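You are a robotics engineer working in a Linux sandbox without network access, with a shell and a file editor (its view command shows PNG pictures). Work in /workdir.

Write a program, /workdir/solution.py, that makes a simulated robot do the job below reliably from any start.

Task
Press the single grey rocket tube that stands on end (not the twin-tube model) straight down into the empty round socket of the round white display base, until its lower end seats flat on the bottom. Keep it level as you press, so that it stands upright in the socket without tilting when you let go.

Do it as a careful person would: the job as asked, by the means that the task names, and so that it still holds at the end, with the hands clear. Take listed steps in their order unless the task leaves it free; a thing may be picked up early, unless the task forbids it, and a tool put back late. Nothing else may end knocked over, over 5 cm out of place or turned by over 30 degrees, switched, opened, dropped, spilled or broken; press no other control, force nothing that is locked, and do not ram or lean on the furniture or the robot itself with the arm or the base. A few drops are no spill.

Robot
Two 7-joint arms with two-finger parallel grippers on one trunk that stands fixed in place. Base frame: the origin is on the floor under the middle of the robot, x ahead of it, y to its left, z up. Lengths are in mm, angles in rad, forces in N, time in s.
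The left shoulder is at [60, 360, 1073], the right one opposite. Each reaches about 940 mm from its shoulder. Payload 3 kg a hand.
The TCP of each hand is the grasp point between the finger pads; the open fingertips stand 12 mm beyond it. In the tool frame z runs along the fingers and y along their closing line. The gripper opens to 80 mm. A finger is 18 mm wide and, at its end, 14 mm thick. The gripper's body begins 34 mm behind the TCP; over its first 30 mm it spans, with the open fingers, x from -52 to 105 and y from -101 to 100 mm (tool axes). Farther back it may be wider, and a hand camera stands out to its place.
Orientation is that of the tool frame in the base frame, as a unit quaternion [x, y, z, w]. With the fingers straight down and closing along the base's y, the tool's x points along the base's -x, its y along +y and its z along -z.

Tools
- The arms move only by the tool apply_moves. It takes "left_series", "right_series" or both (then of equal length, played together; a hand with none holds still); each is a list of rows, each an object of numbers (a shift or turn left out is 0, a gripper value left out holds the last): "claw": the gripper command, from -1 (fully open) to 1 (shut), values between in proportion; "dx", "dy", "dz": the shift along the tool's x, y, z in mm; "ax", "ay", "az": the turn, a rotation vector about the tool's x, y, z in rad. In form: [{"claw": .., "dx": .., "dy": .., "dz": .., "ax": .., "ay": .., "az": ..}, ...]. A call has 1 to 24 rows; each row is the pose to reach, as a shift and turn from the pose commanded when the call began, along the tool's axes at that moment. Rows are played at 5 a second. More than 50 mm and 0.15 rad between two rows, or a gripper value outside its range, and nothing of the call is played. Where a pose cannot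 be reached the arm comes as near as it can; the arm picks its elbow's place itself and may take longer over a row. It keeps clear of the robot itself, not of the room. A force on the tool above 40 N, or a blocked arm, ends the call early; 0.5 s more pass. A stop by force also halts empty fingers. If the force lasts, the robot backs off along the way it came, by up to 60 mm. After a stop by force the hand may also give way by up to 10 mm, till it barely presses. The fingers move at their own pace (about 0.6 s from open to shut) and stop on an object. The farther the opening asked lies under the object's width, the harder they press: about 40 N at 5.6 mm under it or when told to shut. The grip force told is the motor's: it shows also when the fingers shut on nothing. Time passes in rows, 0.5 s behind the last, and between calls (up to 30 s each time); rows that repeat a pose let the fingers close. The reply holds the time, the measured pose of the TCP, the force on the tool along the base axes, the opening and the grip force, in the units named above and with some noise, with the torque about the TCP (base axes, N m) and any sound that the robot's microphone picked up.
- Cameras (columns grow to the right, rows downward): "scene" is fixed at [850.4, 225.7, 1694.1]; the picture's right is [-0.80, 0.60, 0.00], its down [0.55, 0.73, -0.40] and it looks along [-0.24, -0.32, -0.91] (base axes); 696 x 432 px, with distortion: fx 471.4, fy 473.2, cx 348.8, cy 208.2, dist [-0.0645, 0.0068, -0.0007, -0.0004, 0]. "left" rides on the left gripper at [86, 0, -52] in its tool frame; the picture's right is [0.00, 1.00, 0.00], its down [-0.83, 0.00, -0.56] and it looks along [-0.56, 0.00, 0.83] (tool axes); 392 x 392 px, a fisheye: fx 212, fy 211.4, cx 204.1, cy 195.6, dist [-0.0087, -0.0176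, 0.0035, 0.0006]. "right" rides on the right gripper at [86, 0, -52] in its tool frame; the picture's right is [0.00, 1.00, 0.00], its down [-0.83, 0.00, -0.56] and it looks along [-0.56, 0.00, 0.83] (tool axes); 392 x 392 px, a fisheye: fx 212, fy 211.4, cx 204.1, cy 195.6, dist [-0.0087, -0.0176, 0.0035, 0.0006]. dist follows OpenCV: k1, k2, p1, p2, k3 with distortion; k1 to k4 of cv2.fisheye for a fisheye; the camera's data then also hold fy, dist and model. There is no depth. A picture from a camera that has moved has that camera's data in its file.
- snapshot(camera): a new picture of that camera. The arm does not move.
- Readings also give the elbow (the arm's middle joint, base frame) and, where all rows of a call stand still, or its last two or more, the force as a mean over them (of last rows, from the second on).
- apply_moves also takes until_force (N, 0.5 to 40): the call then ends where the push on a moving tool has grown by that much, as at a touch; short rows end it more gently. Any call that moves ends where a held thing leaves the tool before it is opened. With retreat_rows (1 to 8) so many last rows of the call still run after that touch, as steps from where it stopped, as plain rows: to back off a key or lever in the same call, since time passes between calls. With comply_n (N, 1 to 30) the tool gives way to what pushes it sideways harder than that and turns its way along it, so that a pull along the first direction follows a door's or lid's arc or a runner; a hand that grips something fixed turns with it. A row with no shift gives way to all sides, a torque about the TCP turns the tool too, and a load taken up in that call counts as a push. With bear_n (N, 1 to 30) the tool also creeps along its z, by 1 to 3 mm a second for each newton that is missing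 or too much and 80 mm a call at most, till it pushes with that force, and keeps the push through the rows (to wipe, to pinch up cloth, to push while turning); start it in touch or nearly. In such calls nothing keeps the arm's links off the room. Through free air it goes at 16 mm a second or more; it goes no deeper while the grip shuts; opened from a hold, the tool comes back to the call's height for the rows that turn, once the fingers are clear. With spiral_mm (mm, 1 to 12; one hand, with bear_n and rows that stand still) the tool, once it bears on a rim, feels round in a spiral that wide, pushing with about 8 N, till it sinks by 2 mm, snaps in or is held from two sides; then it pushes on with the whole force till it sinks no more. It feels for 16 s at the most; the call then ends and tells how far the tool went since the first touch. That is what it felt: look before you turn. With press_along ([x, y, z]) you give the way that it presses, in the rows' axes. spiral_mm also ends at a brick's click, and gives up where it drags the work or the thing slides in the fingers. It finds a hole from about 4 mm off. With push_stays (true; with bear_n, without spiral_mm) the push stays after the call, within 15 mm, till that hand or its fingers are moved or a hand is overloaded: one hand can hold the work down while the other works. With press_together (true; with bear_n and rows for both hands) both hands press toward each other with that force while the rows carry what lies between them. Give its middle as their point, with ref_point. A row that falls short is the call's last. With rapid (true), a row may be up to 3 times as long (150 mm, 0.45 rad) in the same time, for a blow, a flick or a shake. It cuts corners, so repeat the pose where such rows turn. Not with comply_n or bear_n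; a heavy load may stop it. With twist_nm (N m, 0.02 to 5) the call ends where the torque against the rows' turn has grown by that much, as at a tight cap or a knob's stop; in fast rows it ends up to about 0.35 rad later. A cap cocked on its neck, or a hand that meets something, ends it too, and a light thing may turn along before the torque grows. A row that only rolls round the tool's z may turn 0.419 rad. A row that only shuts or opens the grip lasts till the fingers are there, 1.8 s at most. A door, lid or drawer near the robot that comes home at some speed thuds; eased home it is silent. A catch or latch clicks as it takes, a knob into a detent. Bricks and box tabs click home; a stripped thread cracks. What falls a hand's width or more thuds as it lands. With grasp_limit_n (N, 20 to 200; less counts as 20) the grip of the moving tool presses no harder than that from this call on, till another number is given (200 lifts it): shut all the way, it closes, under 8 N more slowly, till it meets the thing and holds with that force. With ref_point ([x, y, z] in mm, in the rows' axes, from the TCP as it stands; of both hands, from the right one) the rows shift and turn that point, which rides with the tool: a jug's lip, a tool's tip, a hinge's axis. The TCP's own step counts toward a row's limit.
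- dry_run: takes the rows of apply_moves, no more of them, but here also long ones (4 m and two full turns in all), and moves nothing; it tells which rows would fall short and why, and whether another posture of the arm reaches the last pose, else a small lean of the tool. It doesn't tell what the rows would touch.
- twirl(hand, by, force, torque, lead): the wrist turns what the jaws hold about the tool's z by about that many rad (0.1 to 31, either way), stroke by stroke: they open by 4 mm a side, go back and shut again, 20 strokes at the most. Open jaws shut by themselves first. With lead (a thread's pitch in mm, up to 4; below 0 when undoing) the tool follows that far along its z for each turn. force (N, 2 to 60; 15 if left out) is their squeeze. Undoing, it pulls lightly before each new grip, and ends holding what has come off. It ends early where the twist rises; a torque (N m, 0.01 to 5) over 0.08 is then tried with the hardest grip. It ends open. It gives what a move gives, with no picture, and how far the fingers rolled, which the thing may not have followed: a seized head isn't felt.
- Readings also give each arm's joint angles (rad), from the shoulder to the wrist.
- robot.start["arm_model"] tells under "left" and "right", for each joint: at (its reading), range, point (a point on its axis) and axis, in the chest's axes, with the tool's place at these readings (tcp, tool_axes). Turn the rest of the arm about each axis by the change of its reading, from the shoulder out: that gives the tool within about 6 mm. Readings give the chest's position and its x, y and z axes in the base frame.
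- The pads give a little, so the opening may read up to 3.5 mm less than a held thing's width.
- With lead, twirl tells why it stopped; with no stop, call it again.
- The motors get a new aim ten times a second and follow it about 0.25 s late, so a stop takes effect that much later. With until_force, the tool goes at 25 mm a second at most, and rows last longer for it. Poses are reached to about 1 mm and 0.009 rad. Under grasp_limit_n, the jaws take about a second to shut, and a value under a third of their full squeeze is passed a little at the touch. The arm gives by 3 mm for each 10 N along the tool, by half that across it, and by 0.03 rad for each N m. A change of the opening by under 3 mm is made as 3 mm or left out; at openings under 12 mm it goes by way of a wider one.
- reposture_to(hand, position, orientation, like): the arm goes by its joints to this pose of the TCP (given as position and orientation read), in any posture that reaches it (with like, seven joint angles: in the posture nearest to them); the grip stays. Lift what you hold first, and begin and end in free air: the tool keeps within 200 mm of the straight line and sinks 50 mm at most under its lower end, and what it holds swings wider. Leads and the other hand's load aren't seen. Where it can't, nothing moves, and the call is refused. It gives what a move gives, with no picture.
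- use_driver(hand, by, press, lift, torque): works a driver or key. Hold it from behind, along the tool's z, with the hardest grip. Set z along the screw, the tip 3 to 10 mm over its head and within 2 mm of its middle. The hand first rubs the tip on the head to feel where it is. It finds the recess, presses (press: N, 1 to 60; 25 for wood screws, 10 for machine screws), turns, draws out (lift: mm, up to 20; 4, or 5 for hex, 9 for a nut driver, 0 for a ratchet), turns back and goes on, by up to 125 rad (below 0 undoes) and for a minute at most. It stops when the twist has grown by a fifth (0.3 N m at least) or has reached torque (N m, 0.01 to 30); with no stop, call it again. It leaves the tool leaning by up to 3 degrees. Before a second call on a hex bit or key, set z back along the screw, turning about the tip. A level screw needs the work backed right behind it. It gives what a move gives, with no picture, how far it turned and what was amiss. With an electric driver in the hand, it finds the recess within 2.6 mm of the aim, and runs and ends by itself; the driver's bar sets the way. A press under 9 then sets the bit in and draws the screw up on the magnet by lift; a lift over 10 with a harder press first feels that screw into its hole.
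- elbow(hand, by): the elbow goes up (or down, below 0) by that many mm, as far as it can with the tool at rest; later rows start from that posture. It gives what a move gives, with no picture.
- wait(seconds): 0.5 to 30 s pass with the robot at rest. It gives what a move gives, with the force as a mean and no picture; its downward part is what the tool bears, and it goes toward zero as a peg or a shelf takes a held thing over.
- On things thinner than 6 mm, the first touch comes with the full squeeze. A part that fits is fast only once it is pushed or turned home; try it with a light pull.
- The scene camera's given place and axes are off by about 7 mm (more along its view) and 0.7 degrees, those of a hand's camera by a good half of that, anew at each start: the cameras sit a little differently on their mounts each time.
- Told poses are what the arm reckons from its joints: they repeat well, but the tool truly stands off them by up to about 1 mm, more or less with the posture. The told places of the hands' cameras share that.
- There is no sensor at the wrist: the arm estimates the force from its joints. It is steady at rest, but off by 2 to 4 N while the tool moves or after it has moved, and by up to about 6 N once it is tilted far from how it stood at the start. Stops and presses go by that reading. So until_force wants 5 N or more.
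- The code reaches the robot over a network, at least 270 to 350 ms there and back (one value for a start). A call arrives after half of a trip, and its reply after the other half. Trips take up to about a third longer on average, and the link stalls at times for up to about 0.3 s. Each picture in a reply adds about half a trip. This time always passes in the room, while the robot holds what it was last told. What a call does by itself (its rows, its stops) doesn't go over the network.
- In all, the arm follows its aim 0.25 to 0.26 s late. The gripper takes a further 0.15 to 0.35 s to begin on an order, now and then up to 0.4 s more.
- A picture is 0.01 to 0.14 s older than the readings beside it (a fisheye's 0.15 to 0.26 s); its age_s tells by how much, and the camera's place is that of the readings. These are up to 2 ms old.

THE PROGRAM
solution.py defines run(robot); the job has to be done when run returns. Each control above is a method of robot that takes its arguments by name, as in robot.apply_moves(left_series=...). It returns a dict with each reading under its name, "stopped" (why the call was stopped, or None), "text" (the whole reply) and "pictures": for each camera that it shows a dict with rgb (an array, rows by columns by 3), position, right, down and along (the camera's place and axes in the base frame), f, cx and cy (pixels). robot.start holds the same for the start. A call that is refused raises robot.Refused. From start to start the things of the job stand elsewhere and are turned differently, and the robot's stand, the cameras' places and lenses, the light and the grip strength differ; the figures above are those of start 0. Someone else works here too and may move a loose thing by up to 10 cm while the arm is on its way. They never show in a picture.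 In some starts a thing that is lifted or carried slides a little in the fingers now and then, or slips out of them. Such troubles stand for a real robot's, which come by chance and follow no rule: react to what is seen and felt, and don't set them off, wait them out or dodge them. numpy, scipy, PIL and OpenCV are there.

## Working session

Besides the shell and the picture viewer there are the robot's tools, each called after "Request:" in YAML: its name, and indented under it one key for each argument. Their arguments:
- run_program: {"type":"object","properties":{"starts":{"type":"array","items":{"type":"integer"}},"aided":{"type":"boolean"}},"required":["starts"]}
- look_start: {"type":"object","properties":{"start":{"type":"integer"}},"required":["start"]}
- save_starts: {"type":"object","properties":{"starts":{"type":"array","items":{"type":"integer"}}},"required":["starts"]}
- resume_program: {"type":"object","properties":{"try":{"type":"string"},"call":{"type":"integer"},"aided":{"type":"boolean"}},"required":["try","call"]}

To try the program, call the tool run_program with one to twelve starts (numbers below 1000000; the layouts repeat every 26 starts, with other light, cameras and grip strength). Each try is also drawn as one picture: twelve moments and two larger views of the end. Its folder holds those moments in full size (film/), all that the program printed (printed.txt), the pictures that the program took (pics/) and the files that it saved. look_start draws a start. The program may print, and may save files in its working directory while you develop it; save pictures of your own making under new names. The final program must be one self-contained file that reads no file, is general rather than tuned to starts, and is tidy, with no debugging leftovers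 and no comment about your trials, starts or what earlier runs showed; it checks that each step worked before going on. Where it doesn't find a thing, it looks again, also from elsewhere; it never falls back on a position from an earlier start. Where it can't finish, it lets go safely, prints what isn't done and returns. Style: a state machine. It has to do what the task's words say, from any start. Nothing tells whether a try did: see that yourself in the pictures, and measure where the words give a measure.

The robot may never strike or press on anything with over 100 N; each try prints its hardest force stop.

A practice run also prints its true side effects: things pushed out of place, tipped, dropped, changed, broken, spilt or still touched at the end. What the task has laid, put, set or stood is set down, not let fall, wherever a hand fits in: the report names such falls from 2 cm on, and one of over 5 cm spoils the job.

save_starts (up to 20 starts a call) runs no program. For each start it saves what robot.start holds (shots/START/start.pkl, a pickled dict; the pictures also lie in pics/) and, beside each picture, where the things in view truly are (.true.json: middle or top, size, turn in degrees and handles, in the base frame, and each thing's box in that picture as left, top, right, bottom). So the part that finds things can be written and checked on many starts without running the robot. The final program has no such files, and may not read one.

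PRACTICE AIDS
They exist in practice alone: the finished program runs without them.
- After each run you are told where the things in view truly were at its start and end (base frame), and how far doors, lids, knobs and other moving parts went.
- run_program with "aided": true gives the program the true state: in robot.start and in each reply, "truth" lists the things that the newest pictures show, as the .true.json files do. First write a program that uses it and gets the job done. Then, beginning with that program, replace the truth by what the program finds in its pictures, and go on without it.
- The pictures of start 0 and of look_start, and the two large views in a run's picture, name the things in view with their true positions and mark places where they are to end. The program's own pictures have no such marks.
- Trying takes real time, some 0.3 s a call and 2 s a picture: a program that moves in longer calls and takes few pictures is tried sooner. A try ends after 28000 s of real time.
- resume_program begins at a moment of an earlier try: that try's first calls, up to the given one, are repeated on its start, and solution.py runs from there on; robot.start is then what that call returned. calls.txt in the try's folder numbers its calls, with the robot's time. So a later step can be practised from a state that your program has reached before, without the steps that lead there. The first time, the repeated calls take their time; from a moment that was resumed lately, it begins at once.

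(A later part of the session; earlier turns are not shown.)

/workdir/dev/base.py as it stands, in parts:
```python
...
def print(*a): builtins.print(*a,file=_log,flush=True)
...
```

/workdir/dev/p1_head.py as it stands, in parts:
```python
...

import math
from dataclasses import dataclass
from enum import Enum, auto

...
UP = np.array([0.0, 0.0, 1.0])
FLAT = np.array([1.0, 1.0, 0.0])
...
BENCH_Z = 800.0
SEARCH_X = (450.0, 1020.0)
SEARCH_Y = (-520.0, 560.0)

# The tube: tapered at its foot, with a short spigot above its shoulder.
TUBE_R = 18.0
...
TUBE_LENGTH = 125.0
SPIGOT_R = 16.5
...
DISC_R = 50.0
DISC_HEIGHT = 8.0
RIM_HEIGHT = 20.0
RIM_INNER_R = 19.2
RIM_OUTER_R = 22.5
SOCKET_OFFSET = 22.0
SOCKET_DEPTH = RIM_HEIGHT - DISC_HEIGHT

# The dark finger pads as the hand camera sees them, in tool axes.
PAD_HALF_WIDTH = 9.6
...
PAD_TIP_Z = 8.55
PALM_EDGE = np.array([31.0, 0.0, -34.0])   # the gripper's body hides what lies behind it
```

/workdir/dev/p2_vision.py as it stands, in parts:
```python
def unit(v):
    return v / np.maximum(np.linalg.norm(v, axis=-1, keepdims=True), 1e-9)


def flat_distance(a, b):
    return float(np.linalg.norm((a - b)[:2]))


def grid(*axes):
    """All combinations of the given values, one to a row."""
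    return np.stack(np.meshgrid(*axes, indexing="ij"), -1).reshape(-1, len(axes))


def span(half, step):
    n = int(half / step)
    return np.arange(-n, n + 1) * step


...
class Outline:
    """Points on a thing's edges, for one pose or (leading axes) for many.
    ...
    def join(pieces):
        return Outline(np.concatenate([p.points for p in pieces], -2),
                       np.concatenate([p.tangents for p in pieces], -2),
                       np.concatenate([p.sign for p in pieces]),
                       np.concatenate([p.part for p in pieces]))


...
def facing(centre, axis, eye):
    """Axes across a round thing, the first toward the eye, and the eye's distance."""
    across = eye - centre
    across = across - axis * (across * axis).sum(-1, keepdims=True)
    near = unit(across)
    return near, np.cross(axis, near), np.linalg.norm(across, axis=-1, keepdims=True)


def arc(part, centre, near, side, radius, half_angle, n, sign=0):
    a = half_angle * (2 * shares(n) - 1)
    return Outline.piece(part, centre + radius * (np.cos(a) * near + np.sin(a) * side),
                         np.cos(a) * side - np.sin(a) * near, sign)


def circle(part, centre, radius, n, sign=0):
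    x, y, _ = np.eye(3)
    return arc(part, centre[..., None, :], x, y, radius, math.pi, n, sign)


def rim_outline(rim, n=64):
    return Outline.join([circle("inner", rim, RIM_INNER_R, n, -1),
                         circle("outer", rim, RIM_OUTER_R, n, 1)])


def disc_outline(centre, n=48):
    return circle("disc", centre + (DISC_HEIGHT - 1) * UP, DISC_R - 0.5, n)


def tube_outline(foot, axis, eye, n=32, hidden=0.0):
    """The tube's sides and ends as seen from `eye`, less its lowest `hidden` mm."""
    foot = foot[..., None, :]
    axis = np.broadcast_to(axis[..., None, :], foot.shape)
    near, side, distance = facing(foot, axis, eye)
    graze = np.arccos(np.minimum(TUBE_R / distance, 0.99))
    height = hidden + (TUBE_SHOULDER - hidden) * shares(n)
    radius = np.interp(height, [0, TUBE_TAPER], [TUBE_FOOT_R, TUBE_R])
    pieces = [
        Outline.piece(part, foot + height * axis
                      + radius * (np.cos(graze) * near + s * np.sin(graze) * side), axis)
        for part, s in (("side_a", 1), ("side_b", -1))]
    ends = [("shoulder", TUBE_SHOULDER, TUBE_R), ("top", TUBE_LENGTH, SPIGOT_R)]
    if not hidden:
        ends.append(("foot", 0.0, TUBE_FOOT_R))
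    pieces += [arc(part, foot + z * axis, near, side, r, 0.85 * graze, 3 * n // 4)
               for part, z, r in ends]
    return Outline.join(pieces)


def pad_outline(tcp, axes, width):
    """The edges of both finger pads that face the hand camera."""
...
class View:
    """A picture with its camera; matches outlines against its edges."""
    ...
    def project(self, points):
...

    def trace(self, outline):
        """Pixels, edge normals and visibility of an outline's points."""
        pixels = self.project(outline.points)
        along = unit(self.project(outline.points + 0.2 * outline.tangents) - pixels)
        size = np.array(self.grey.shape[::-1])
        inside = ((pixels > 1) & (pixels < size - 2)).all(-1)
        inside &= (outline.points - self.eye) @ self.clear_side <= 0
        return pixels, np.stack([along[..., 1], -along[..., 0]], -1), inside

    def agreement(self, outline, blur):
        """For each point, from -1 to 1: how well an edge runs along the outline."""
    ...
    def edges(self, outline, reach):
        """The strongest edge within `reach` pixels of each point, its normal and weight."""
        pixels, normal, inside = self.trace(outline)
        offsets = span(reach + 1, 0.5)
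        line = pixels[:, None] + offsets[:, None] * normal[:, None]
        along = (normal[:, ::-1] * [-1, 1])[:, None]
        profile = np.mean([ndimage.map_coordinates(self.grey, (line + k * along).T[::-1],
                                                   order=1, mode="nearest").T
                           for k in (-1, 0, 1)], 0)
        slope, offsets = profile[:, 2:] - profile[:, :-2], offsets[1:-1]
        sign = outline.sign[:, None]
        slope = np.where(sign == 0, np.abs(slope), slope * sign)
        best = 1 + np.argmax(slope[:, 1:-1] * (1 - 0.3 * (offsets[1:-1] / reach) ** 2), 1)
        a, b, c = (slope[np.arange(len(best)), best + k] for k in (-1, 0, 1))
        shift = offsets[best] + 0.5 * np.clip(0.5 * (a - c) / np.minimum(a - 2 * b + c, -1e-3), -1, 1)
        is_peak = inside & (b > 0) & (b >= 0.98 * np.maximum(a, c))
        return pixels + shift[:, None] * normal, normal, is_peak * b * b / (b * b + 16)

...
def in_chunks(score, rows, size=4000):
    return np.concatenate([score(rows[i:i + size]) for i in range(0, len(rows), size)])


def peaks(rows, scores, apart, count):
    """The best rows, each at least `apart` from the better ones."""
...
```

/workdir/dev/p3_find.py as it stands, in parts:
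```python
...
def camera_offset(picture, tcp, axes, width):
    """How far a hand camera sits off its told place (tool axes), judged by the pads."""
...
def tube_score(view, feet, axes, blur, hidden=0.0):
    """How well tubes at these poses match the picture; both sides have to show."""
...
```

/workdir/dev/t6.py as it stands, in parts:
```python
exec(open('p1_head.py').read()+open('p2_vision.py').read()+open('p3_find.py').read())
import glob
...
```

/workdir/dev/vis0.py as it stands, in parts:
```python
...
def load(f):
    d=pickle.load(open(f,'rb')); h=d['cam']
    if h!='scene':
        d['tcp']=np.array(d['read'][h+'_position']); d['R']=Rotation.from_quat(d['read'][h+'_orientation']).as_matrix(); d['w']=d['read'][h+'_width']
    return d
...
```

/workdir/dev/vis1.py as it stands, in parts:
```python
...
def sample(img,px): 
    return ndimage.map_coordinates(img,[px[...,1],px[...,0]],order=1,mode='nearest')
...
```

View /tmp/m.png

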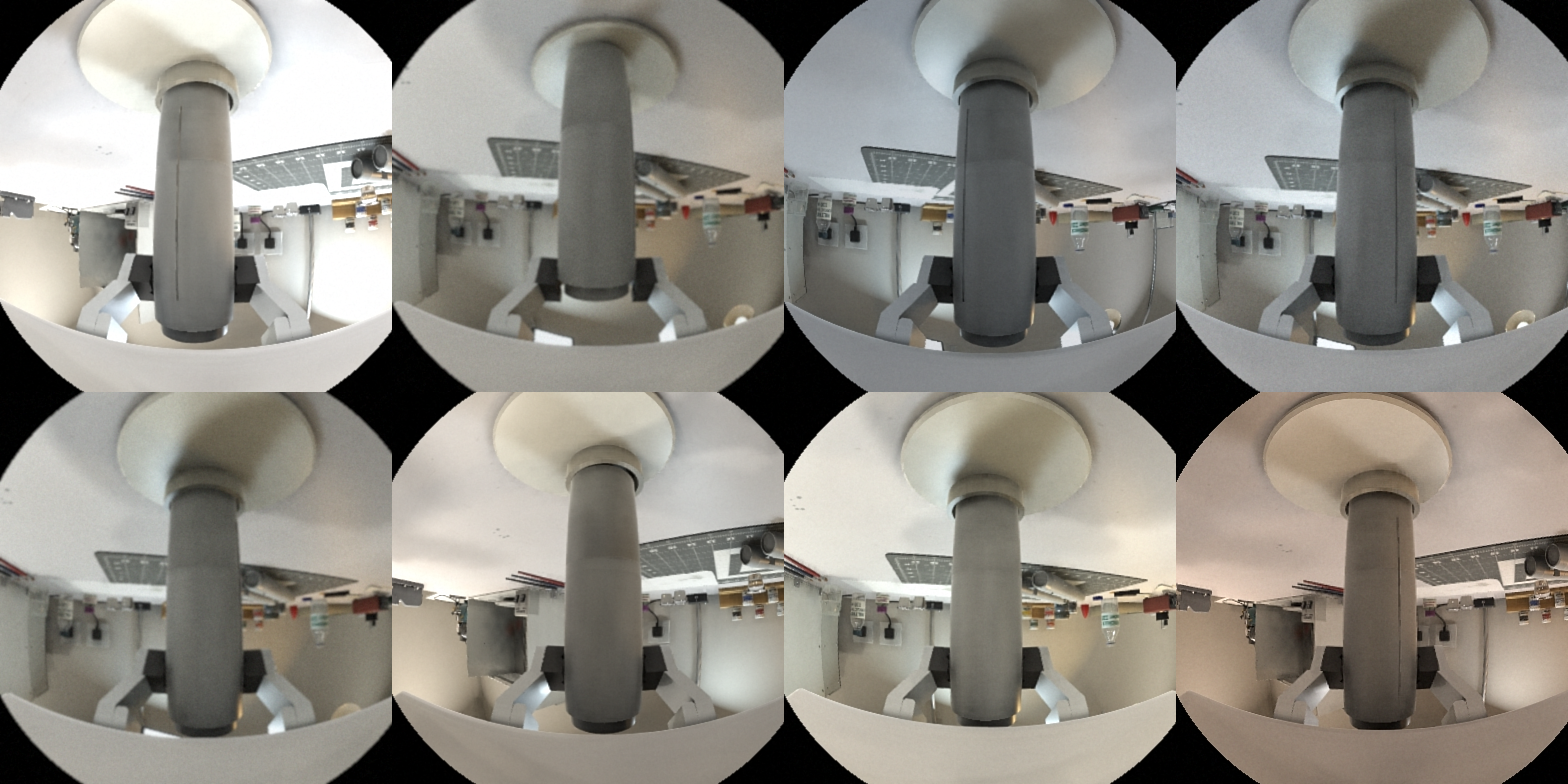

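```bash
cd /workdir/dev; python - <<'E'
s=open('p1_head.py').read()
s=s.replace("import math\nfrom dataclasses","import math\nfrom collections import Counter\nfrom dataclasses")
s=s.replace("SEARCH_X = (450.0, 1020.0)\nSEARCH_Y = (-520.0, 560.0)\n","SEARCH_X = (450.0, 1000.0)\nSEARCH_Y = (-400.0, 460.0)\nSEARCH_CELL = 2.5\n")
s=s.replace('''PALM_EDGE = np.array([31.0, 0.0, -34.0])   # the gripper's body hides what lies behind it
''','''PALM_EDGE = np.array([31.0, 0.0, -34.0])   # the gripper's body hides what lies behind it

# The left arm; the right one mirrors it.
SHOULDER = np.array([60.0, 360.0, 1073.0])
PARK = np.array([380.0, 480.0, 1080.0])
LOOKOUTS = (np.array([470.0, 220.0, 1080.0]), PARK, np.array([560.0, 360.0, 1120.0]))
TILT = math.radians(45)   # of the working hand, outward from straight down
REACH = 905.0             # level distance from the shoulder, with the hand so tilted
TRAVEL_Z = 1010.0         # from here up the hand passes over the standing tube
SIDESTEPS = (0.0, 60.0, -60.0)
MOVED_RADIUS = 130.0      # how far from its last place a thing is looked for

# Handling the tube, which is brittle.
GRIP_HEIGHT = 100.0       # above its foot
GRIP_FORCE = 20.0
TOUCH_FORCE = 6.0
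PRESS_FORCE = 8.0
MAX_SLIDE = 8.0           # in the fingers, before it is taken anew
CARRY_Z = BENCH_Z + RIM_HEIGHT + 6.0   # of its foot: just clear of the rim
LONG_STAGE = 40.0
SHORT_STAGE = 18.0        # where a tube that has slid down would shove the base
AIM_ASIDE = 55.0          # from here the camera sees the whole rim beside the tube
NUDGES = ((0, 0), (0, 0), (2, 0), (-2, 0), (0, 2), (0, -2))   # after landings on the rim
''')
open('p1_head.py','w').write(s)
s=open('p2_vision.py').read()
s=s.replace('''        inside &= (outline.points - self.eye) @ self.clear_side <= 0
''','''        rays = outline.points - self.eye
        inside &= (rays @ self.axes[2] > 0) & (rays @ self.clear_side <= 0)
''')
open('p2_vision.py','w').write(s)
E
cat > t7.py <<'E'
exec(open('p1_head.py').read()+open('p2_vision.py').read()+open('p3_find.py').read())
import pickle,json,time,sys
from multiprocessing import Pool
old,_,_=pickle.load(open('maps2.pkl','rb'))
xs,ys=np.arange(*SEARCH_X,2.5),np.arange(*SEARCH_Y,2.5); C=grid(xs,ys,[800.]); sh=(len(xs),len(ys))
def chart(f): return in_chunks(f,C).reshape(sh).astype(np.float32)
def maps(v):
    return dict(tub=chart(lambda c:tube_score(v,c,UP,1.0)),
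      top=chart(lambda c:v.agreement(Outline.join([circle('top',c+125*UP,16,20),circle('top',c+119*UP,18.5,20)]),0.8).mean(-1)),
      top2=chart(lambda c:v.agreement(Outline.join([circle('top',c+125*UP,16.5,20),circle('top',c+119*UP,18,20)]),1.0).mean(-1)),
      rim=chart(lambda c:v.agreement(rim_outline(c+20*UP,20),0.6).mean(-1)),disc=chart(lambda c:v.agreement(disc_outline(c,32),1.0).mean(-1)))
def one(s):
    st=pickle.load(open(f'../shots/{s}/start.pkl','rb')); o={'T':old[s]['T'],'S':old[s]['S']}; t0=time.time()
    o['scene']=maps(View(st['pictures']['scene']))
    for h in('left','right'):
        R=Rotation.from_quat(st[h+'_orientation']).as_matrix(); p=np.array(st[h+'_position'])
        off,q=camera_offset(st['pictures'][h],p,R,st[h+'_width'])
        o[h]=maps(View(st['pictures'][h],R@off,(p+R@PALM_EDGE,R[:,1])))
    return o
if __name__=='__main__':
    with Pool(4) as P: out=dict(enumerate(P.map(one,range(40))))
    pickle.dump((out,C,sh),open('maps3.pkl','wb'))
E
nproc; time OMP_NUM_THREADS=1 OPENBLAS_NUM_THREADS=1 python t7.py
cat > t8.py <<'E'
import pickle,numpy as np
from scipy import ndimage
np.set_printoptions(precision=2,suppress=True,linewidth=220)
out,C,sh=pickle.load(open('maps3.pkl','rb'))
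y,x=np.mgrid[-11:12,-11:12]; ann=np.abs(np.hypot(x,y)*2.5-22)<2.5
reach=np.hypot(C[:,0]-60,np.abs(C[:,1])-360)<935
def ev(name,f,key):
    R=[]
    for s,o in out.items():
        m=np.where(reach,f(o).ravel(),-9); d=np.linalg.norm(C[:,:2]-o[key][:2],axis=1)
        if key=='T': m[np.linalg.norm(C[:,:2]-o['S'][:2],axis=1)<40]=-9
        i=np.where(d<30,m,-9).argmax(); j=np.where(d>55,m,-9).argmax(); R.append([m[i],m[j],d[i],*C[j,:2],s])
    R=np.array(R); g=R[:,0]-R[:,1]; k=np.argsort(g)[:4]
    print(name,'true',np.percentile(R[:,0],[0,10,50]),'false',np.percentile(R[:,1],[50,90,100]),'err',np.percentile(R[:,2],[50,100]),'worst',g[k],R[k,3:].astype(int).tolist())
base=lambda m:.5*m['rim']+.5*ndimage.maximum_filter(m['disc'],footprint=ann)
dil=lambda m,k:ndimage.maximum_filter(m,k)
al=lambda f:(lambda o:dil(f(o['scene']),19)+dil(f(o['left']),5)+dil(f(o['right']),5))
ev('base all',al(base),'S')
ev('tub',al(lambda m:m['tub']),'T')
for w in(.3,.5,.65):
  ev(f'uniform {w}',al(lambda m:(1-w)*m['tub']+w*m['top2']),'T')
for k in('top','top2'):
  ev('scene '+k,lambda o:dil(o['scene'][k],19)+dil(o['left']['tub'],5)+dil(o['right']['tub'],5),'T')
  ev('scene mix '+k,lambda o:dil(.65*o['scene'][k]+.35*o['scene']['tub'],19)+dil(o['left']['tub'],5)+dil(o['right']['tub'],5),'T')
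E
python t8.py
```

```text
2
base all true [0.82 0.92 1.07] false [0.42 0.47 0.51] err [5.39 8.75] worst [0.4  0.45 0.5  0.52] [[760, -155, 15], [742, -150, 6], [710, -167, 0], [885, -52, 18]]
tub true [0.98 1.14 1.39] false [0.69 0.85 0.97] err [ 8.56 11.8 ] worst [0.16 0.21 0.26 0.3 ] [[807, -112, 6], [915, -52, 12], [930, 30, 36], [770, -162, 11]]
uniform 0.3 true [0.8  1.01 1.23] false [0.65 0.77 0.9 ] err [ 7.98 11.7 ] worst [0.07 0.11 0.2  0.21] [[727, -92, 6], [805, -137, 12], [767, -162, 11], [930, 30, 36]]
uniform 0.5 true [0.7  0.87 1.15] false [0.7  0.81 0.95] err [ 7.91 11.7 ] worst [-0.02  0.01  0.13  0.14] [[727, -92, 6], [805, -137, 12], [767, -162, 11], [752, -112, 26]]
uniform 0.65 true [0.62 0.82 1.12] false [0.76 0.89 0.99] err [ 7.66 28.61] worst [-0.08 -0.08  0.    0.  ] [[727, -92, 6], [845, -110, 24], [805, -132, 12], [765, -110, 1]]
scene top true [1.1  1.27 1.53] false [0.88 1.01 1.19] err [ 8.29 11.8 ] worst [0.17 0.28 0.3  0.32] [[805, -137, 12], [765, -117, 1], [767, -162, 11], [692, -132, 31]]
scene mix top true [1.05 1.22 1.48] false [0.74 0.88 1.05] err [ 8.29 11.8 ] worst [0.22 0.33 0.37 0.37] [[805, -137, 12], [767, -162, 11], [525, -192, 28], [747, -115, 26]]
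scene top2 true [1.12 1.28 1.54] false [0.88 1.06 1.22] err [ 8.29 11.8 ] worst [0.19 0.26 0.34 0.37] [[805, -137, 12], [767, -162, 11], [692, -132, 31], [765, -117, 1]]
scene mix top2 true [1.07 1.22 1.48] false [0.74 0.91 1.07] err [ 8.29 11.8 ] worst [0.23 0.29 0.36 0.37] [[805, -137, 12], [767, -162, 11], [727, -92, 6], [525, -192, 28]]
real	3m1.957s
user	5m1.058s
sys	0m43.427s
```

```bash
cd /workdir/dev; cp p3_find.py p3_old.py; cat > p3_find.py <<'E'


# ---------------------------------------------------------------- finding things


@dataclass
class Tube:
    foot: np.ndarray
    axis: np.ndarray

    @property
    def top(self):
        return self.foot + TUBE_LENGTH * self.axis

    @property
    def lean(self):
        return math.acos(min(1.0, self.axis[2]))


@dataclass
class Base:
    rim: np.ndarray    # middle of the socket's mouth
    disc: np.ndarray   # middle of the disc's underside

    @property
    def seat(self):
        return self.rim - SOCKET_DEPTH * UP

    def resting_place(self, foot):
        """The place nearest to `foot` where the tube stands safely, on the bench or the base."""
        on_bench = foot[2] < BENCH_Z + DISC_HEIGHT / 2
        in_socket = flat_distance(foot, self.rim) < 4 and foot[2] < self.rim[2] - 4
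        if on_bench or in_socket:
            return foot
        places = foot + grid(span(90, 2), span(90, 2), [0.0])
        from_disc = flat_distance(places, self.disc)
        beside_disc = from_disc > DISC_R + TUBE_R + 8
        beside_ring = flat_distance(places, self.rim) > RIM_OUTER_R + TUBE_R + 5
        places = places[beside_disc | (beside_ring & (from_disc < DISC_R - TUBE_R + 4))]
        return places[np.argmin(flat_distance(places, foot))]


def camera_offset(picture, tcp, axes, width):
    """How far a hand camera sits off its told place (tool axes), judged by the pads, or None."""
    view = View(picture)

    def pads(offset):
        return pad_outline(tcp - offset @ axes.T, axes, width)

    offsets = grid(*[span(14, 1.5)] * 3)
    best = offsets[np.argmax(in_chunks(lambda o: view.agreement(pads(o), 1.2).mean(-1), offsets))]
    offset, support = view.fit(pads, best, [4, 4, 4], np.zeros(3), (3, 2, 2))
    return offset if support.get("pad", 0.0) > 0.5 else None


def tube_score(view, feet, axes, blur, hidden=0.0):
    """How well tubes at these poses match the picture; both sides have to show."""
    outline = tube_outline(feet, axes, view.eye, 12, hidden)
    agreement = view.agreement(outline, blur)
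    part = {name: agreement[:, outline.part == name].mean(1) for name in np.unique(outline.part)}
    return (0.4 * np.minimum(part["side_a"], part["side_b"]) + 0.3 * part.get("foot", 0.0)
            + 0.15 * (part["shoulder"] + part["top"]))


def tube_quality(view, tube, support):
    """Up to 1: how fully a fitted tube lies on edges, less the pattern on its plain face."""
    sides = [support.get(name, 0.0) for name in ("side_a", "side_b")]
    ends = [support[name] for name in ("foot", "shoulder", "top") if name in support] or [0.0]
    near, side, _ = facing(tube.foot, tube.axis, view.eye)
    face = arc("face", tube.foot + np.linspace(27, 107, 18)[:, None, None] * tube.axis,
               near, side, TUBE_R, 0.8, 7)
    shade = np.log(view.sample(view.project(face.points)) + 15)
    pattern = np.percentile(np.abs(np.diff(shade, axis=0)), 90)
    return (min(sides) + np.mean(sides) + 2 * np.mean(ends)) / 4 - pattern


def best_tube(view, fits):
    """The best of these pairs of a tube and its support, or None if none is good."""
    best = max(fits, key=lambda fit: tube_quality(view, *fit))
    return best[0] if tube_quality(view, *best) > 0.47 else None


def places_around(view, centre, radius):
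    """Level places about two pixels apart round `centre`."""
    step = np.linalg.norm(centre - view.eye) / 100
    return centre + grid(span(radius, step), span(radius, step), [0.0])


def guess_places(scene, hands):
    """Rough places of the socket's mouth and of the tube's foot, the likeliest first."""
    xs, ys = np.arange(*SEARCH_X, SEARCH_CELL), np.arange(*SEARCH_Y, SEARCH_CELL)
    places = grid(xs, ys, [BENCH_Z])
    steps = span(SOCKET_OFFSET + SEARCH_CELL, SEARCH_CELL)
    round_socket = np.abs(np.hypot(*np.meshgrid(steps, steps)) - SOCKET_OFFSET) < SEARCH_CELL

    def chart(score):
        return in_chunks(score, places).reshape(len(xs), len(ys))

    def votes(view, play):
        """Scores for base and tube, spread over the `play` cells that the camera may be off."""
        rims = chart(lambda p: view.agreement(rim_outline(p + RIM_HEIGHT * UP, 20), 0.6).mean(-1))
        discs = chart(lambda p: view.agreement(disc_outline(p, 32), 1.0).mean(-1))
        bases = rims + ndimage.maximum_filter(discs, footprint=round_socket)
        tubes = chart(lambda p: tube_score(view, p, UP, 1.0))
        return np.array([ndimage.maximum_filter(m, play).ravel() for m in (bases, tubes)])

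    scores = votes(scene, 19) + sum(votes(view, 5) for view in hands)
    scores[:, flat_distance(np.abs(places), SHOULDER) > REACH + 40] = -np.inf
    rims = peaks(places + RIM_HEIGHT * UP, scores[0], MOVED_RADIUS, 3)
    scores[1, flat_distance(places, rims[0]) < RIM_OUTER_R + TUBE_R] = -np.inf
    return rims, peaks(places, scores[1], MOVED_RADIUS, 3)


def find_base(view, near, radius):
    """The base with its empty socket within `radius` of `near` in a hand's view, or None."""
    rims = places_around(view, near * FLAT + (BENCH_Z + RIM_HEIGHT) * UP, radius)
    scores = in_chunks(lambda r: view.agreement(rim_outline(r, 20), 1.0).mean(-1), rims)
    fits = [view.fit(rim_outline, rim, [8, 8, 1], reaches=(3, 2, 2))
            for rim in peaks(rims, scores, 8, 3)]
    rim, support = max(fits, key=lambda fit: sum(fit[1].values()))
    if support.get("inner", 0.0) < 0.75 or support.get("outer", 0.0) < 0.15:
        return None
    discs = circle("middles", rim - RIM_HEIGHT * UP, SOCKET_OFFSET, 90).points
    return Base(rim, discs[np.argmax(view.agreement(disc_outline(discs), 1.2).mean(-1))])


def find_standing_tube(view, near, radius, hidden=0.0):
    """The upright tube within `radius` of `near` in a hand's view, or None."""
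    feet = places_around(view, near, radius)
    scores = in_chunks(lambda f: tube_score(view, f, UP, 1.5, hidden), feet)
    fits = [view.fit(lambda f: tube_outline(f, UP, view.eye, hidden=hidden), start, [8, 8, 2])
            for start in peaks(feet, scores, 6, 12)]
    return best_tube(view, [(Tube(foot, UP), support) for foot, support in fits])


def track_tube(view, last, hidden=0.0):
    """The held tube, which may have slid or swung since it was at `last`, or None."""
    near, side, _ = facing(last.foot, last.axis, view.eye)
    moves = np.array([near, side, last.axis])

    def poses(x):
        """x: shift of the gripped end along `moves`, and of the foot against that end."""
        axis = unit(last.axis - x[..., 3:] @ moves[:2] / TUBE_LENGTH)
        return last.top + x[..., :3] @ moves - TUBE_LENGTH * axis, axis

    def fit(start, sigma):
        x, support = view.fit(lambda x: tube_outline(*poses(x), view.eye, hidden=hidden),
                              start, sigma, np.zeros(5))
        return Tube(*poses(x)), support

    tube, support = fit(np.zeros(5), [0.3, 1, 3, 3, 3])
    if all(share > 0.45 for name, share in support.items() if name != "top"):
        return tube
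    rows = grid(span(6, 3), span(2, 2), np.arange(-32, 13, 2), span(24, 4), span(24, 2))
    scores = in_chunks(lambda r: tube_score(view, *poses(r), 2.0, hidden), rows)
    return best_tube(view, [(tube, support)] + [fit(start, [2, 2, 30, 15, 15])
                                                for start in peaks(rows, scores, 5, 16)])


def is_seated(view, seat):
    """Whether the tube stands upright at `seat`, with the socket's ring round its foot."""
    tube = find_standing_tube(view, seat, 10, SOCKET_HIDES)
    if tube is None or abs(tube.foot[2] - seat[2]) > 4:
        return False
    rim, support = view.fit(lambda r: collar_outline(r, view.eye),
                            tube.foot + SOCKET_DEPTH * UP, [2, 2, 1], reaches=(4, 3, 2))
    return support.get("inner", 0.0) > 0.45 and flat_distance(rim, tube.foot) < 8
E
cat > p4_arm.py <<'E'


# ---------------------------------------------------------------- moving


class Setback(Exception):
    """A step did not work, and its state has no remedy of its own."""


def hand_axes(yaw, tilt):
    """Tool axes with the fingers leaning from straight down toward the heading `yaw`."""
    return Rotation.from_euler("yz", [-tilt, yaw]).as_matrix() @ np.diag([-1.0, 1.0, -1.0])


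class Arm:
    """One arm with its gripper and its camera."""

    def __init__(self, robot, name):
        self.robot = robot
        self.name = name
        self.mirror = np.array([1.0, 1.0 if name == "left" else -1.0, 1.0])
        self.shoulder = SHOULDER * self.mirror
        self.camera_offsets = []
        self._read(robot.start)

    def _read(self, reply):
        self.tcp = np.array(reply[self.name + "_position"], float)
        self.axes = Rotation.from_quat(reply[self.name + "_orientation"]).as_matrix()
        self.width = reply[self.name + "_width"]

    def _play(self, rows, **options):
        reply = self.robot.apply_moves(**{self.name + "_series": rows}, **options)
        self._read(reply)
        return reply["stopped"]

    def distance_to(self, place):
        return flat_distance(place, self.shoulder)

    def heading_to(self, place):
        """The level directions from the shoulder toward a place, and to the left of that."""
        out = unit((place - self.shoulder) * FLAT)
        return out, np.cross(UP, out)

    def axes_at(self, place):
        out, _ = self.heading_to(place)
        return hand_axes(math.atan2(out[1], out[0]), TILT)

    def pose_over(self, place, height, back=0.0, aside=0.0):
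        """The working pose `height` above a place, drawn back and to the left of it."""
        out, left = self.heading_to(place)
        return place + height * UP - back * out + aside * left, self.axes_at(place)

    def move(self, tcp, axes, step, **options):
        """One straight move, by `step` mm a row; returns why it was stopped, or None."""
        shift = (tcp - self.tcp) @ self.axes
        turn = Rotation.from_matrix(self.axes.T @ axes).as_rotvec()
        count = min(24, math.ceil(max(1, np.linalg.norm(shift) / step, np.linalg.norm(turn) / 0.12)))
        rows = np.linspace(0, np.r_[shift, turn], count + 1)[1:].tolist()
        return self._play([dict(zip(("dx", "dy", "dz", "ax", "ay", "az"), row)) for row in rows],
                          **options)

    def go(self, tcp, axes, step=40.0):
        """Move through free air, and make sure that the pose is reached."""
        for _ in range(3):
            stopped = self.move(tcp, axes, step)
            if stopped:
                raise Setback(stopped)
            if np.linalg.norm(tcp - self.tcp) < 2.5:
                return
        raise Setback(f"the {self.name} arm does not reach its aim")

    def rise(self):
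        if self.tcp[2] < TRAVEL_Z - 5:
            self.go(self.tcp * FLAT + TRAVEL_Z * UP, self.axes, 20.0)

    def stand_by(self, place=PARK):
        """Go out of the way, with the fingers down and the camera facing the bench."""
        if np.linalg.norm(place * self.mirror - self.tcp) > 5:
            self.rise()
            self.go(place * self.mirror, hand_axes(0.0, 0.0))

    def shut(self):
        self._play([{"claw": 1.0}], grasp_limit_n=GRIP_FORCE)

    def open(self):
        for _ in range(3):
            if self.is_open:
                return
            self._play([{"claw": -1.0}])
        raise Setback(f"the {self.name} gripper does not open")

    @property
    def is_open(self):
        return self.width > 75

    @property
    def has_tube(self):
        return 2 * SPIGOT_R - 5 < self.width < 2 * TUBE_R + 3

    def look(self):
        """A new view from the hand; the first ones with open fingers also place the camera."""
        picture = self.robot.snapshot(camera=self.name)["pictures"][self.name]
        if self.is_open and len(self.camera_offsets) < 5:
            offset = camera_offset(picture, self.tcp, self.axes, self.width)
            if offset is not None:
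                self.camera_offsets.append(offset)
        offset = np.median(self.camera_offsets or [np.zeros(3)], 0)
        palm = self.tcp + self.axes @ PALM_EDGE, self.axes[:, 1]
        return View(picture, self.axes @ offset, palm)

    def look_over(self, place, aside):
        """A view of a place on the bench from the travelling height."""
        self.rise()
        self.go(*self.pose_over(place, TRAVEL_Z - place[2], 100.0, aside))
        return self.look()


class Hold:
    """The tube in an arm's fingers."""

    def __init__(self, arm, tube):
        self.arm = arm
        self._note(tube)
        self._first_foot, self._first_width = self._foot, arm.width

    def _note(self, tube):
        self._foot = (tube.foot - self.arm.tcp) @ self.arm.axes
        self._axis = tube.axis @ self.arm.axes

    @property
    def tube(self):
        return Tube(self.arm.tcp + self.arm.axes @ self._foot, self.arm.axes @ self._axis)

    @property
    def has_slid(self):
        return (np.linalg.norm(self._foot - self._first_foot) > MAX_SLIDE
                or self.arm.width < self._first_width - 0.8)

    def look(self, hidden=0.0):
        """A new view and the tube as it shows there; takes note of any slide."""
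        if not self.arm.has_tube:
            raise Setback("the tube has slipped out of the fingers")
        view, expected = self.arm.look(), self.tube
        seen = track_tube(view, expected, hidden) or expected
        if np.linalg.norm([seen.foot - expected.foot, seen.top - expected.top], axis=1).max() > 2.5:
            self._note(seen)
        return view, seen

    def move_upright(self, foot, step):
        axes = self.arm.axes_at(foot)
        axes = Rotation.from_rotvec(np.cross(axes @ self._axis, UP)).as_matrix() @ axes
        self.arm.go(foot - axes @ self._foot, axes, step)

    def carry_toward(self, goal, base):
        """One stage: up to the carrying height if the tube is lower, else toward the goal."""
        foot = self.tube.foot
        near_base = flat_distance(foot, base.disc) < DISC_R + TUBE_R + LONG_STAGE
        stage = 0.0 if foot[2] < CARRY_Z - 3 else SHORT_STAGE if near_base else LONG_STAGE
        foot = foot + min(stage, flat_distance(goal, foot)) * unit((goal - foot) * FLAT)
        self.move_upright(foot * FLAT + CARRY_Z * UP, 14.0)

    def is_over(self, place):
        return flat_distance(self.tube.foot, place) < 4

    def centre_over(self, place):
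        for _ in range(4):
            miss = (place - self.tube.foot) * FLAT
            if np.linalg.norm(miss) < 0.4:
                return
            self.arm.go(self.arm.tcp + miss, self.arm.axes, 2.0)

    def lower(self, floor, force, step=2.0):
        """Lower the foot to just under the height `floor`; tells whether it met something."""
        drop = max(self.tube.foot[2] - floor, 0.0) + 6
        return bool(self.arm.move(self.arm.tcp - drop * UP, self.arm.axes, step, until_force=force))
E
cat > p5_job.py <<'E'


# ---------------------------------------------------------------- the job


class State(Enum):
    SURVEY = auto()
    FIND_BASE = auto()
    FIND_TUBE = auto()
    APPROACH = auto()
    GRIP = auto()
    CARRY = auto()
    ALIGN = auto()
    PRESS = auto()
    VERIFY = auto()
    CLEAR = auto()
    SET_DOWN = auto()
    RECOVER = auto()
    GIVE_UP = auto()
    END = auto()


MAX_VISITS = {State.RECOVER: 5, State.GRIP: 8, State.PRESS: 8}
MAX_OTHER_VISITS = 20
MAX_STAGES = 50


class Job:
    """The state machine; each state is the method of its name and returns the next state."""

    def __init__(self, robot):
        self.robot = robot
        self.arms = [Arm(robot, "left"), Arm(robot, "right")]
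        self.arm, self.idle_arm = self.arms
        self.visits = Counter()
        self.rim_guesses, self.foot_guesses = [], []
        self.base = None
        self.tube = None      # as it last stood
        self.hold = None
        self.aim_side = 1.0   # the socket is measured from its left (1) or right (-1)
        self.target = None    # where the tube's foot goes down
        self.misses = 0
        self.seated = False

    def run(self):
        state = State.SURVEY
        while state is not State.END:
            self.visits[state] += 1
            if self.visits[state] > MAX_VISITS.get(state, MAX_OTHER_VISITS):
                state = State.GIVE_UP
            try:
                state = getattr(self, state.name.lower())()
            except (Setback, self.robot.Refused) as problem:
                print(f"{state.name}: {problem}")
                state = State.END if state in (State.CLEAR, State.GIVE_UP) else State.RECOVER

    # ---- states

    def survey(self):
        """Guess where the base and the tube stand; from new lookouts if it is done again."""
        repeats = self.visits[State.SURVEY] - 1
        if repeats:
            for arm in (self.arm, self.idle_arm):
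                arm.stand_by(LOOKOUTS[(repeats - 1) % len(LOOKOUTS)])
        scene = View(self.robot.snapshot(camera="scene")["pictures"]["scene"])
        self.rim_guesses, self.foot_guesses = guess_places(scene, [arm.look() for arm in self.arms])
        if self.tube:
            self.foot_guesses.append(self.tube.foot)
        return State.FIND_BASE

    def find_base(self):
        """Make sure of the base and its empty socket from close by."""
        for guess in self.rim_guesses:
            self.choose_arm(guess, self.foot_guesses[0])
            for aside in SIDESTEPS:
                base = find_base(self.arm.look_over(guess, aside), guess, MOVED_RADIUS)
                if base:
                    self.base = base
                    return State.FIND_TUBE
        if self.base and self.tube and flat_distance(self.tube.foot, self.base.seat) < 6:
            return State.VERIFY
        raise Setback("the base with its empty socket is not in sight")

    def find_tube(self):
        """Make sure of the standing tube from close by."""
        for guess in self.foot_guesses:
            self.choose_arm(guess, self.base.rim)
            for aside in SIDESTEPS:
                tube = find_standing_tube(self.arm.look_over(guess, aside), guess, MOVED_RADIUS)
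                if tube:
                    self.note_standing(tube.foot)
                    in_front = flat_distance(tube.foot, guess) < 30
                    return State.APPROACH if in_front else State.FIND_TUBE
        raise Setback("the standing tube is not in sight")

    def approach(self):
        """Bring the open fingers round the tube's upper end, looking at every stop."""
        for back, above in ((50.0, 40.0), (0.0, 0.0), (0.0, 0.0), (0.0, 0.0)):
            self.arm.go(*self.arm.pose_over(self.tube.foot, GRIP_HEIGHT + above, back), 15.0)
            tube = find_standing_tube(self.arm.look(), self.tube.foot, 20)
            if tube is None:
                break
            self.note_standing(tube.foot)
            if np.linalg.norm(tube.foot + GRIP_HEIGHT * UP - self.arm.tcp) < 2:
                return State.GRIP
        print("The tube is not where it was; looking for it again.")
        return State.FIND_TUBE

    def grip(self):
        """Shut the fingers gently, and see how the tube sits in them."""
        self.arm.shut()
        tube = self.arm.has_tube and find_standing_tube(self.arm.look(), self.tube.foot, 8)
        if not tube:
            print("The grip did not take.")
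            self.let_go()
            return State.FIND_TUBE
        self.hold = Hold(self.arm, tube)
        _, left = self.arm.heading_to(self.base.rim)
        self.aim_side = math.copysign(1.0, (tube.foot - self.base.rim) @ left)
        return State.CARRY

    def carry(self):
        """Take the tube beside the socket, and measure its foot and the rim in one view."""
        sides_tried = 0
        for _ in range(MAX_STAGES):
            out, left = self.arm.heading_to(self.base.rim)
            goal = self.base.rim + self.aim_side * AIM_ASIDE * left
            self.hold.carry_toward(goal, self.base)
            view, seen = self.hold.look()
            base_in_view = flat_distance(seen.foot, self.base.rim) < 200 and self.follow_base(view)
            if self.hold.has_slid or self.is_for_idle_arm(seen.foot):
                return State.SET_DOWN
            if not self.hold.is_over(goal):
                continue
            if not base_in_view:
                sides_tried += 1
                self.aim_side *= -1
                if sides_tried == 2:
                    break
            elif flat_distance(self.base.rim, goal) < AIM_ASIDE + 10:
                nudge = NUDGES[self.misses % len(NUDGES)] @ np.array([out, left])
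                self.target = self.hold.tube.foot + (self.base.rim - seen.foot) + nudge
                return State.ALIGN
        raise Setback("the socket is not in sight")

    def align(self):
        """Bring the upright tube exactly over the socket."""
        for _ in range(MAX_STAGES):
            self.hold.carry_toward(self.target, self.base)
            self.hold.look()
            if self.hold.has_slid:
                return State.SET_DOWN
            if self.hold.is_over(self.target):
                self.hold.centre_over(self.target)
                return State.PRESS
        raise Setback("the tube does not get over the socket")

    def press(self):
        """Press the tube straight down; let go only if it is stopped at the socket's bottom."""
        seat = self.base.seat
        touched = self.hold.lower(seat[2], TOUCH_FORCE)
        if touched and self.hold.tube.foot[2] > seat[2] + 4:
            self.hold.look(SOCKET_HIDES)
        if touched and self.hold.tube.foot[2] < self.base.rim[2] - 3:
            touched = self.hold.lower(seat[2], PRESS_FORCE, 1.0)
        if touched and self.arm.has_tube and abs(self.hold.tube.foot[2] - seat[2]) < 4:
            self.let_go()
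            return State.VERIFY
        print("The tube did not get to the socket's bottom; measuring again.")
        self.misses += 1
        self.aim_side *= -1
        return State.CARRY

    def verify(self):
        """Draw the hand back, and see that the tube stands in the socket by itself."""
        for aside in SIDESTEPS:
            self.arm.go(*self.arm.pose_over(self.base.seat, GRIP_HEIGHT + 65, 60.0, aside), 15.0)
            if is_seated(self.arm.look(), self.base.seat):
                self.seated = True
                return State.CLEAR
        print("The tube does not stand in the socket; taking it again.")
        return State.FIND_TUBE

    def clear(self):
        print("Done: the tube stands upright on the bottom of the socket.")
        self.arm.stand_by()
        return State.END

    def set_down(self):
        """Stand the tube nearby, to take it anew after a slide or with the other hand."""
        print("Setting the tube down to take it anew.")
        self.stand_tube(self.base.resting_place(self.hold.tube.foot))
        return State.FIND_TUBE

    def recover(self):
        """Put a held tube back where it was taken, and begin again."""
        if self.hold and self.arm.has_tube:
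            self.stand_tube(self.tube.foot)
        self.let_go()
        return State.SURVEY

    def give_up(self):
        print("Not done: the tube is not seated in the socket.")
        if self.hold and self.arm.has_tube:
            self.stand_tube(self.base.resting_place(self.hold.tube.foot))
        self.let_go()
        self.arm.stand_by()
        return State.END

    # ---- shared steps

    def choose_arm(self, place, other_place):
        """Work with an arm that reaches `place`, and the other place too if it can."""
        def strain(arm):
            distance = arm.distance_to(place)
            return max(distance, REACH), max(distance, arm.distance_to(other_place))

        self.arm, self.idle_arm = sorted(self.arms, key=strain)
        self.idle_arm.stand_by()

    def is_for_idle_arm(self, foot):
        """Whether the socket is too far for the working arm, and the other can take over."""
        to_rim = self.arm.distance_to(self.base.rim)
        return (to_rim > max(REACH, self.idle_arm.distance_to(self.base.rim))
                and self.idle_arm.distance_to(foot) < REACH - 10)

    def note_standing(self, foot):
        self.tube = Tube(foot, UP)
        self.foot_guesses = [foot]

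    def follow_base(self, view):
        """Take the base's place from this view; tells whether it shows there."""
        base = find_base(view, self.base.rim, 15) or find_base(view, self.base.rim, MOVED_RADIUS)
        self.base = base or self.base
        return base is not None

    def stand_tube(self, place):
        """Carry the tube to a place, lower it by touch until it is upright, and let go."""
        for _ in range(MAX_STAGES):
            if self.hold.is_over(place):
                break
            self.hold.carry_toward(place, self.base)
            self.hold.look()
            if self.hold.has_slid:
                place = self.base.resting_place(self.hold.tube.foot)
        for _ in range(3):
            self.hold.move_upright(self.hold.tube.foot, 5.0)
            touched = self.hold.lower(BENCH_Z, TOUCH_FORCE)
            _, seen = self.hold.look()
            if touched and seen.lean < math.radians(3):
                break
        self.let_go()

    def let_go(self):
        """Open the fingers; if they are shut on nothing, only above the things."""
        if self.hold:
            self.note_standing(self.hold.tube.foot)
            self.hold = None
        if self.arm.width < TUBE_R:
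            self.arm.rise()
        self.arm.open()


def run(robot):
    Job(robot).run()
E
python - <<'E'
s=open('p1_head.py').read()
s=s.replace("SOCKET_DEPTH = RIM_HEIGHT - DISC_HEIGHT\n","SOCKET_DEPTH = RIM_HEIGHT - DISC_HEIGHT\nSOCKET_HIDES = 22.0   # so much of a seated tube's lower end is behind the ring\n")
s=s.replace("return float(np.linalg.norm((a - b)[:2]))","return np.linalg.norm((a - b)[..., :2], axis=-1)")
open('p1_head.py','w').write(s)
s=open('p2_vision.py').read()
s=s.replace("return float(np.linalg.norm((a - b)[:2]))","return np.linalg.norm((a - b)[..., :2], axis=-1)")
s=s.replace('''def tube_outline(''','''def collar_outline(rim, eye):
    """The near half of the socket's ring, which stays in view round a seated tube."""
    rim = rim[..., None, :]
    near, side, _ = facing(rim, UP, eye)
    return Outline.join([arc("inner", rim, near, side, RIM_INNER_R, 1.4, 32, -1),
                         arc("outer", rim, near, side, RIM_OUTER_R, 1.4, 32, 1),
                         arc("root", rim - SOCKET_DEPTH * UP, near, side, RIM_OUTER_R, 1.2, 32)])


def tube_outline(''')
s=s.replace('''    def trace(self, outline):''','''    def sample(self, pixels):
        return ndimage.map_coordinates(self.grey, pixels.T[::-1], order=1, mode="nearest").T

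    def trace(self, outline):''')
s=s.replace('''        profile = np.mean([ndimage.map_coordinates(self.grey, (line + k * along).T[::-1],
                                                   order=1, mode="nearest").T
                           for k in (-1, 0, 1)], 0)
''','''        profile = np.mean([self.sample(line + k * along) for k in (-1, 0, 1)], 0)
''')
open('p2_vision.py','w').write(s)
E
grep -n "def flat_distance" -A2 p1_head.py p2_vision.py; tail -3 p1_head.py; head -5 p2_vision.py; cat ../runs/006_start5/calls.txt | head -5; ls ../runs/006_start5/pics | head -4
```

```text
p2_vision.py:6:def flat_distance(a, b):
p2_vision.py-7-    return np.linalg.norm((a - b)[..., :2], axis=-1)
p2_vision.py-8-
AIM_ASIDE = 55.0          # from here the camera sees the whole rim beside the tube
NUDGES = ((0, 0), (0, 0), (2, 0), (-2, 0), (0, 2), (0, -2))   # after landings on the rim


def unit(v):
    return v / np.maximum(np.linalg.norm(v, axis=-1, keepdims=True), 1e-9)


1 2.3 s apply_moves
2 4.7 s apply_moves
3 5.1 s snapshot
4 6.7 s apply_moves
5 7.0 s snapshot
000_left.json
000_left.png
000_right.json
000_right.png
```

```bash
cd /workdir/dev; python - <<'E'
s=open('p5_job.py').read()
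s=s.replace('''        print("Not done: the tube is not seated in the socket.")
        if self.hold and self.arm.has_tube:
            self.stand_tube(self.base.resting_place(self.hold.tube.foot))
        self.let_go()
''','''        print("Not done: the tube could not be seated in the socket.")
        if self.hold and self.arm.has_tube:
            try:
                self.stand_tube(self.base.resting_place(self.hold.tube.foot))
            except Setback:
                self.hold.lower(BENCH_Z, TOUCH_FORCE)
        self.let_go()
''')
s=s.replace("        self.seated = False\n","").replace("                self.seated = True\n","")
open('p5_job.py','w').write(s)
E
cat > logwrap.py <<'E'


# ---- development wrapper
import time as _time, builtins as _b, pickle as _pk
_log=open('log.txt','w'); np.set_printoptions(precision=1,suppress=True,linewidth=200)
T={'time':0}
def log(*a): _b.print(f"[{T['time']:6.1f}]",*a,file=_log,flush=True)
def print(*a): log('>>>',*a); _b.print(*a)
def tfoot():
    t=T.get('rocket core stage')
    return None if t is None else (np.array(t['centre'])*FLAT+t['foot_top_z'][0]*UP,t['tilt'])
def trim():
    t=T.get('display base socket'); return None if t is None else np.array(t['top'])+12*UP
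class Spy:
    def __init__(s,r): s._r=r; s.start=r.start; s.Refused=r.Refused; s.note(r.start)
    def note(s,r):
        if 'time' in r: T['time']=r['time']
        for t in r.get('truth') or []: T[t['name']]=t
        return r
    def snapshot(s,**k): return s.note(s._r.snapshot(**k))
    def apply_moves(s,**k):
        r=s.note(s._r.apply_moves(**k)); h='left' if 'left_series' in k else 'right'
        extra=[l for l in r['text'].split('\n') if 'heard' in l or 'short' in l]
        log('   mv',h,len(k[h+'_series']),np.array(r[h+'_position']),'w',r[h+'_width'],'F',r[h+'_force'],(r['stopped'] or '')[:70],*extra)
        return r
def _wrap(name,show):
    f=globals()[name]
    def g(*a,**k):
        t=_time.process_time(); r=f(*a,**k); log('  ',name,show(r,*a),f'{_time.process_time()-t:.1f}s'); return r
    globals()[name]=g
def _tube(r,*a):
    t=tfoot()
    if r is None: return f'None truth {t}'
    return f'{r.foot} lean {math.degrees(r.lean):.1f}'+('' if t is None else f" err {((r.foot+r.top)/2-T['rocket core stage']['centre'])} tilt {t[1]}")
def _base(r,v,*a):
    if r is None: return 'None'
    return f'{r.rim} disc {r.disc} agree {v.agreement(disc_outline(r.disc),1.2).mean():.2f}'+('' if trim() is None else f" err {r.rim-trim()} {(r.disc-T['display base']['centre'])[:2]}")
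_wrap('find_standing_tube',_tube); _wrap('track_tube',_tube); _wrap('find_base',_base)
_wrap('is_seated',lambda r,*a:r); _wrap('camera_offset',lambda r,*a:r); _wrap('guess_places',lambda r,*a:f'{np.array(r[0])[:,:2].tolist()} {np.array(r[1])[:,:2].tolist()} truth {trim()} {tfoot()}')
_bt=best_tube
def best_tube(view,fits):
    q=max(tube_quality(view,*f) for f in fits); log(f'      q {q:.2f}'); return _bt(view,fits)
for _s in State:
    if _s is State.END: continue
    def _mk(s,f):
        def g(self):
            log('STATE',s.name,self.arm.name); INJECT(self,s); return f(self)
        return g
    setattr(Job,_s.name.lower(),_mk(_s,getattr(Job,_s.name.lower())))
def INJECT(job,state): pass
def run(robot):
    j=Job(Spy(robot)); j.run(); _b.print('t',T['time'],{k.name:v for k,v in j.visits.items() if v>1})
E
cat > build.sh <<'E'
#!/bin/bash
cd /workdir/dev; cat p1_head.py p2_vision.py p3_find.py p4_arm.py p5_job.py "$@" > ../solution.py; python -m py_compile ../solution.py && wc -l ../solution.py
E
chmod +x build.sh; ./build.sh logwrap.py; sed -n 62,85p ../solution.py
```

```text
973 ../solution.py
SIDESTEPS = (0.0, 60.0, -60.0)
MOVED_RADIUS = 130.0      # how far from its last place a thing is looked for

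# Handling the tube, which is brittle.
GRIP_HEIGHT = 100.0       # above its foot
GRIP_FORCE = 20.0
TOUCH_FORCE = 6.0
PRESS_FORCE = 8.0
MAX_SLIDE = 8.0           # in the fingers, before it is taken anew
CARRY_Z = BENCH_Z + RIM_HEIGHT + 6.0   # of its foot: just clear of the rim
LONG_STAGE = 40.0
SHORT_STAGE = 18.0        # where a tube that has slid down would shove the base
AIM_ASIDE = 55.0          # from here the camera sees the whole rim beside the tube
NUDGES = ((0, 0), (0, 0), (2, 0), (-2, 0), (0, 2), (0, -2))   # after landings on the rim


def unit(v):
    return v / np.maximum(np.linalg.norm(v, axis=-1, keepdims=True), 1e-9)


def flat_distance(a, b):
    return np.linalg.norm((a - b)[..., :2], axis=-1)
```

Request:
run_program:
  starts: [16,17]
  aided: true

```text
start 16: the program ran to its end; ended at 56 s after 37 calls; force stops 0; side effects: none; picture: runs/007_start16/film.png
truly, at the start (base frame, mm): rocket core stage middle [748.0, 46.0, 862.0], turned -173.0 degrees; display base socket top [767.0, -50.0, 808.0], turned -90.0 degrees; display base middle [745.0, -50.0, 810.0], turned -90.0 degrees
truly, at the end (base frame, mm): rocket core stage middle [765.0, -50.0, 870.0], turned -179.0 degrees; display base socket top [767.0, -50.0, 808.0], turned -90.0 degrees; vice screw bar middle [595.0, -740.0, 846.0], turned to 0.0 degrees (shut 0.0, open 200.0)
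truly, parts that move: vice screw bar turns from 0 (shut) to 200 (open) degrees: 0 at the start, 0 to 0 on the way, 0 at the end
Done: the tube stands upright on the bottom of the socket.
t 55.5 {}

start 17: the program ran to its end; ended at 66 s after 47 calls; force stops 0; side effects: none; picture: runs/007_start17/film.png
truly, at the start (base frame, mm): rocket core stage middle [749.0, 157.0, 862.0], turned -59.0 degrees; display base socket top [767.0, -100.0, 808.0], turned -90.0 degrees; display base middle [745.0, -100.0, 810.0], turned -90.0 degrees
truly, at the end (base frame, mm): rocket core stage middle [767.0, -101.0, 870.0], turned -76.0 degrees; display base socket top [767.0, -100.0, 808.0], turned -90.0 degrees; vice screw bar middle [595.0, -790.0, 846.0], turned to 0.0 degrees (shut 0.0, open 200.0)
truly, parts that move: vice screw bar turns from 0 (shut) to 200 (open) degrees: 0 at the start, 0 to 0 on the way, 0 at the end; black clamp handle turns from 0 (shut) to 40 (open) degrees: -0 at the start, -0 to -0 on the way, -0 at the end
Done: the tube stands upright on the bottom of the socket.
t 65.3 {}
```

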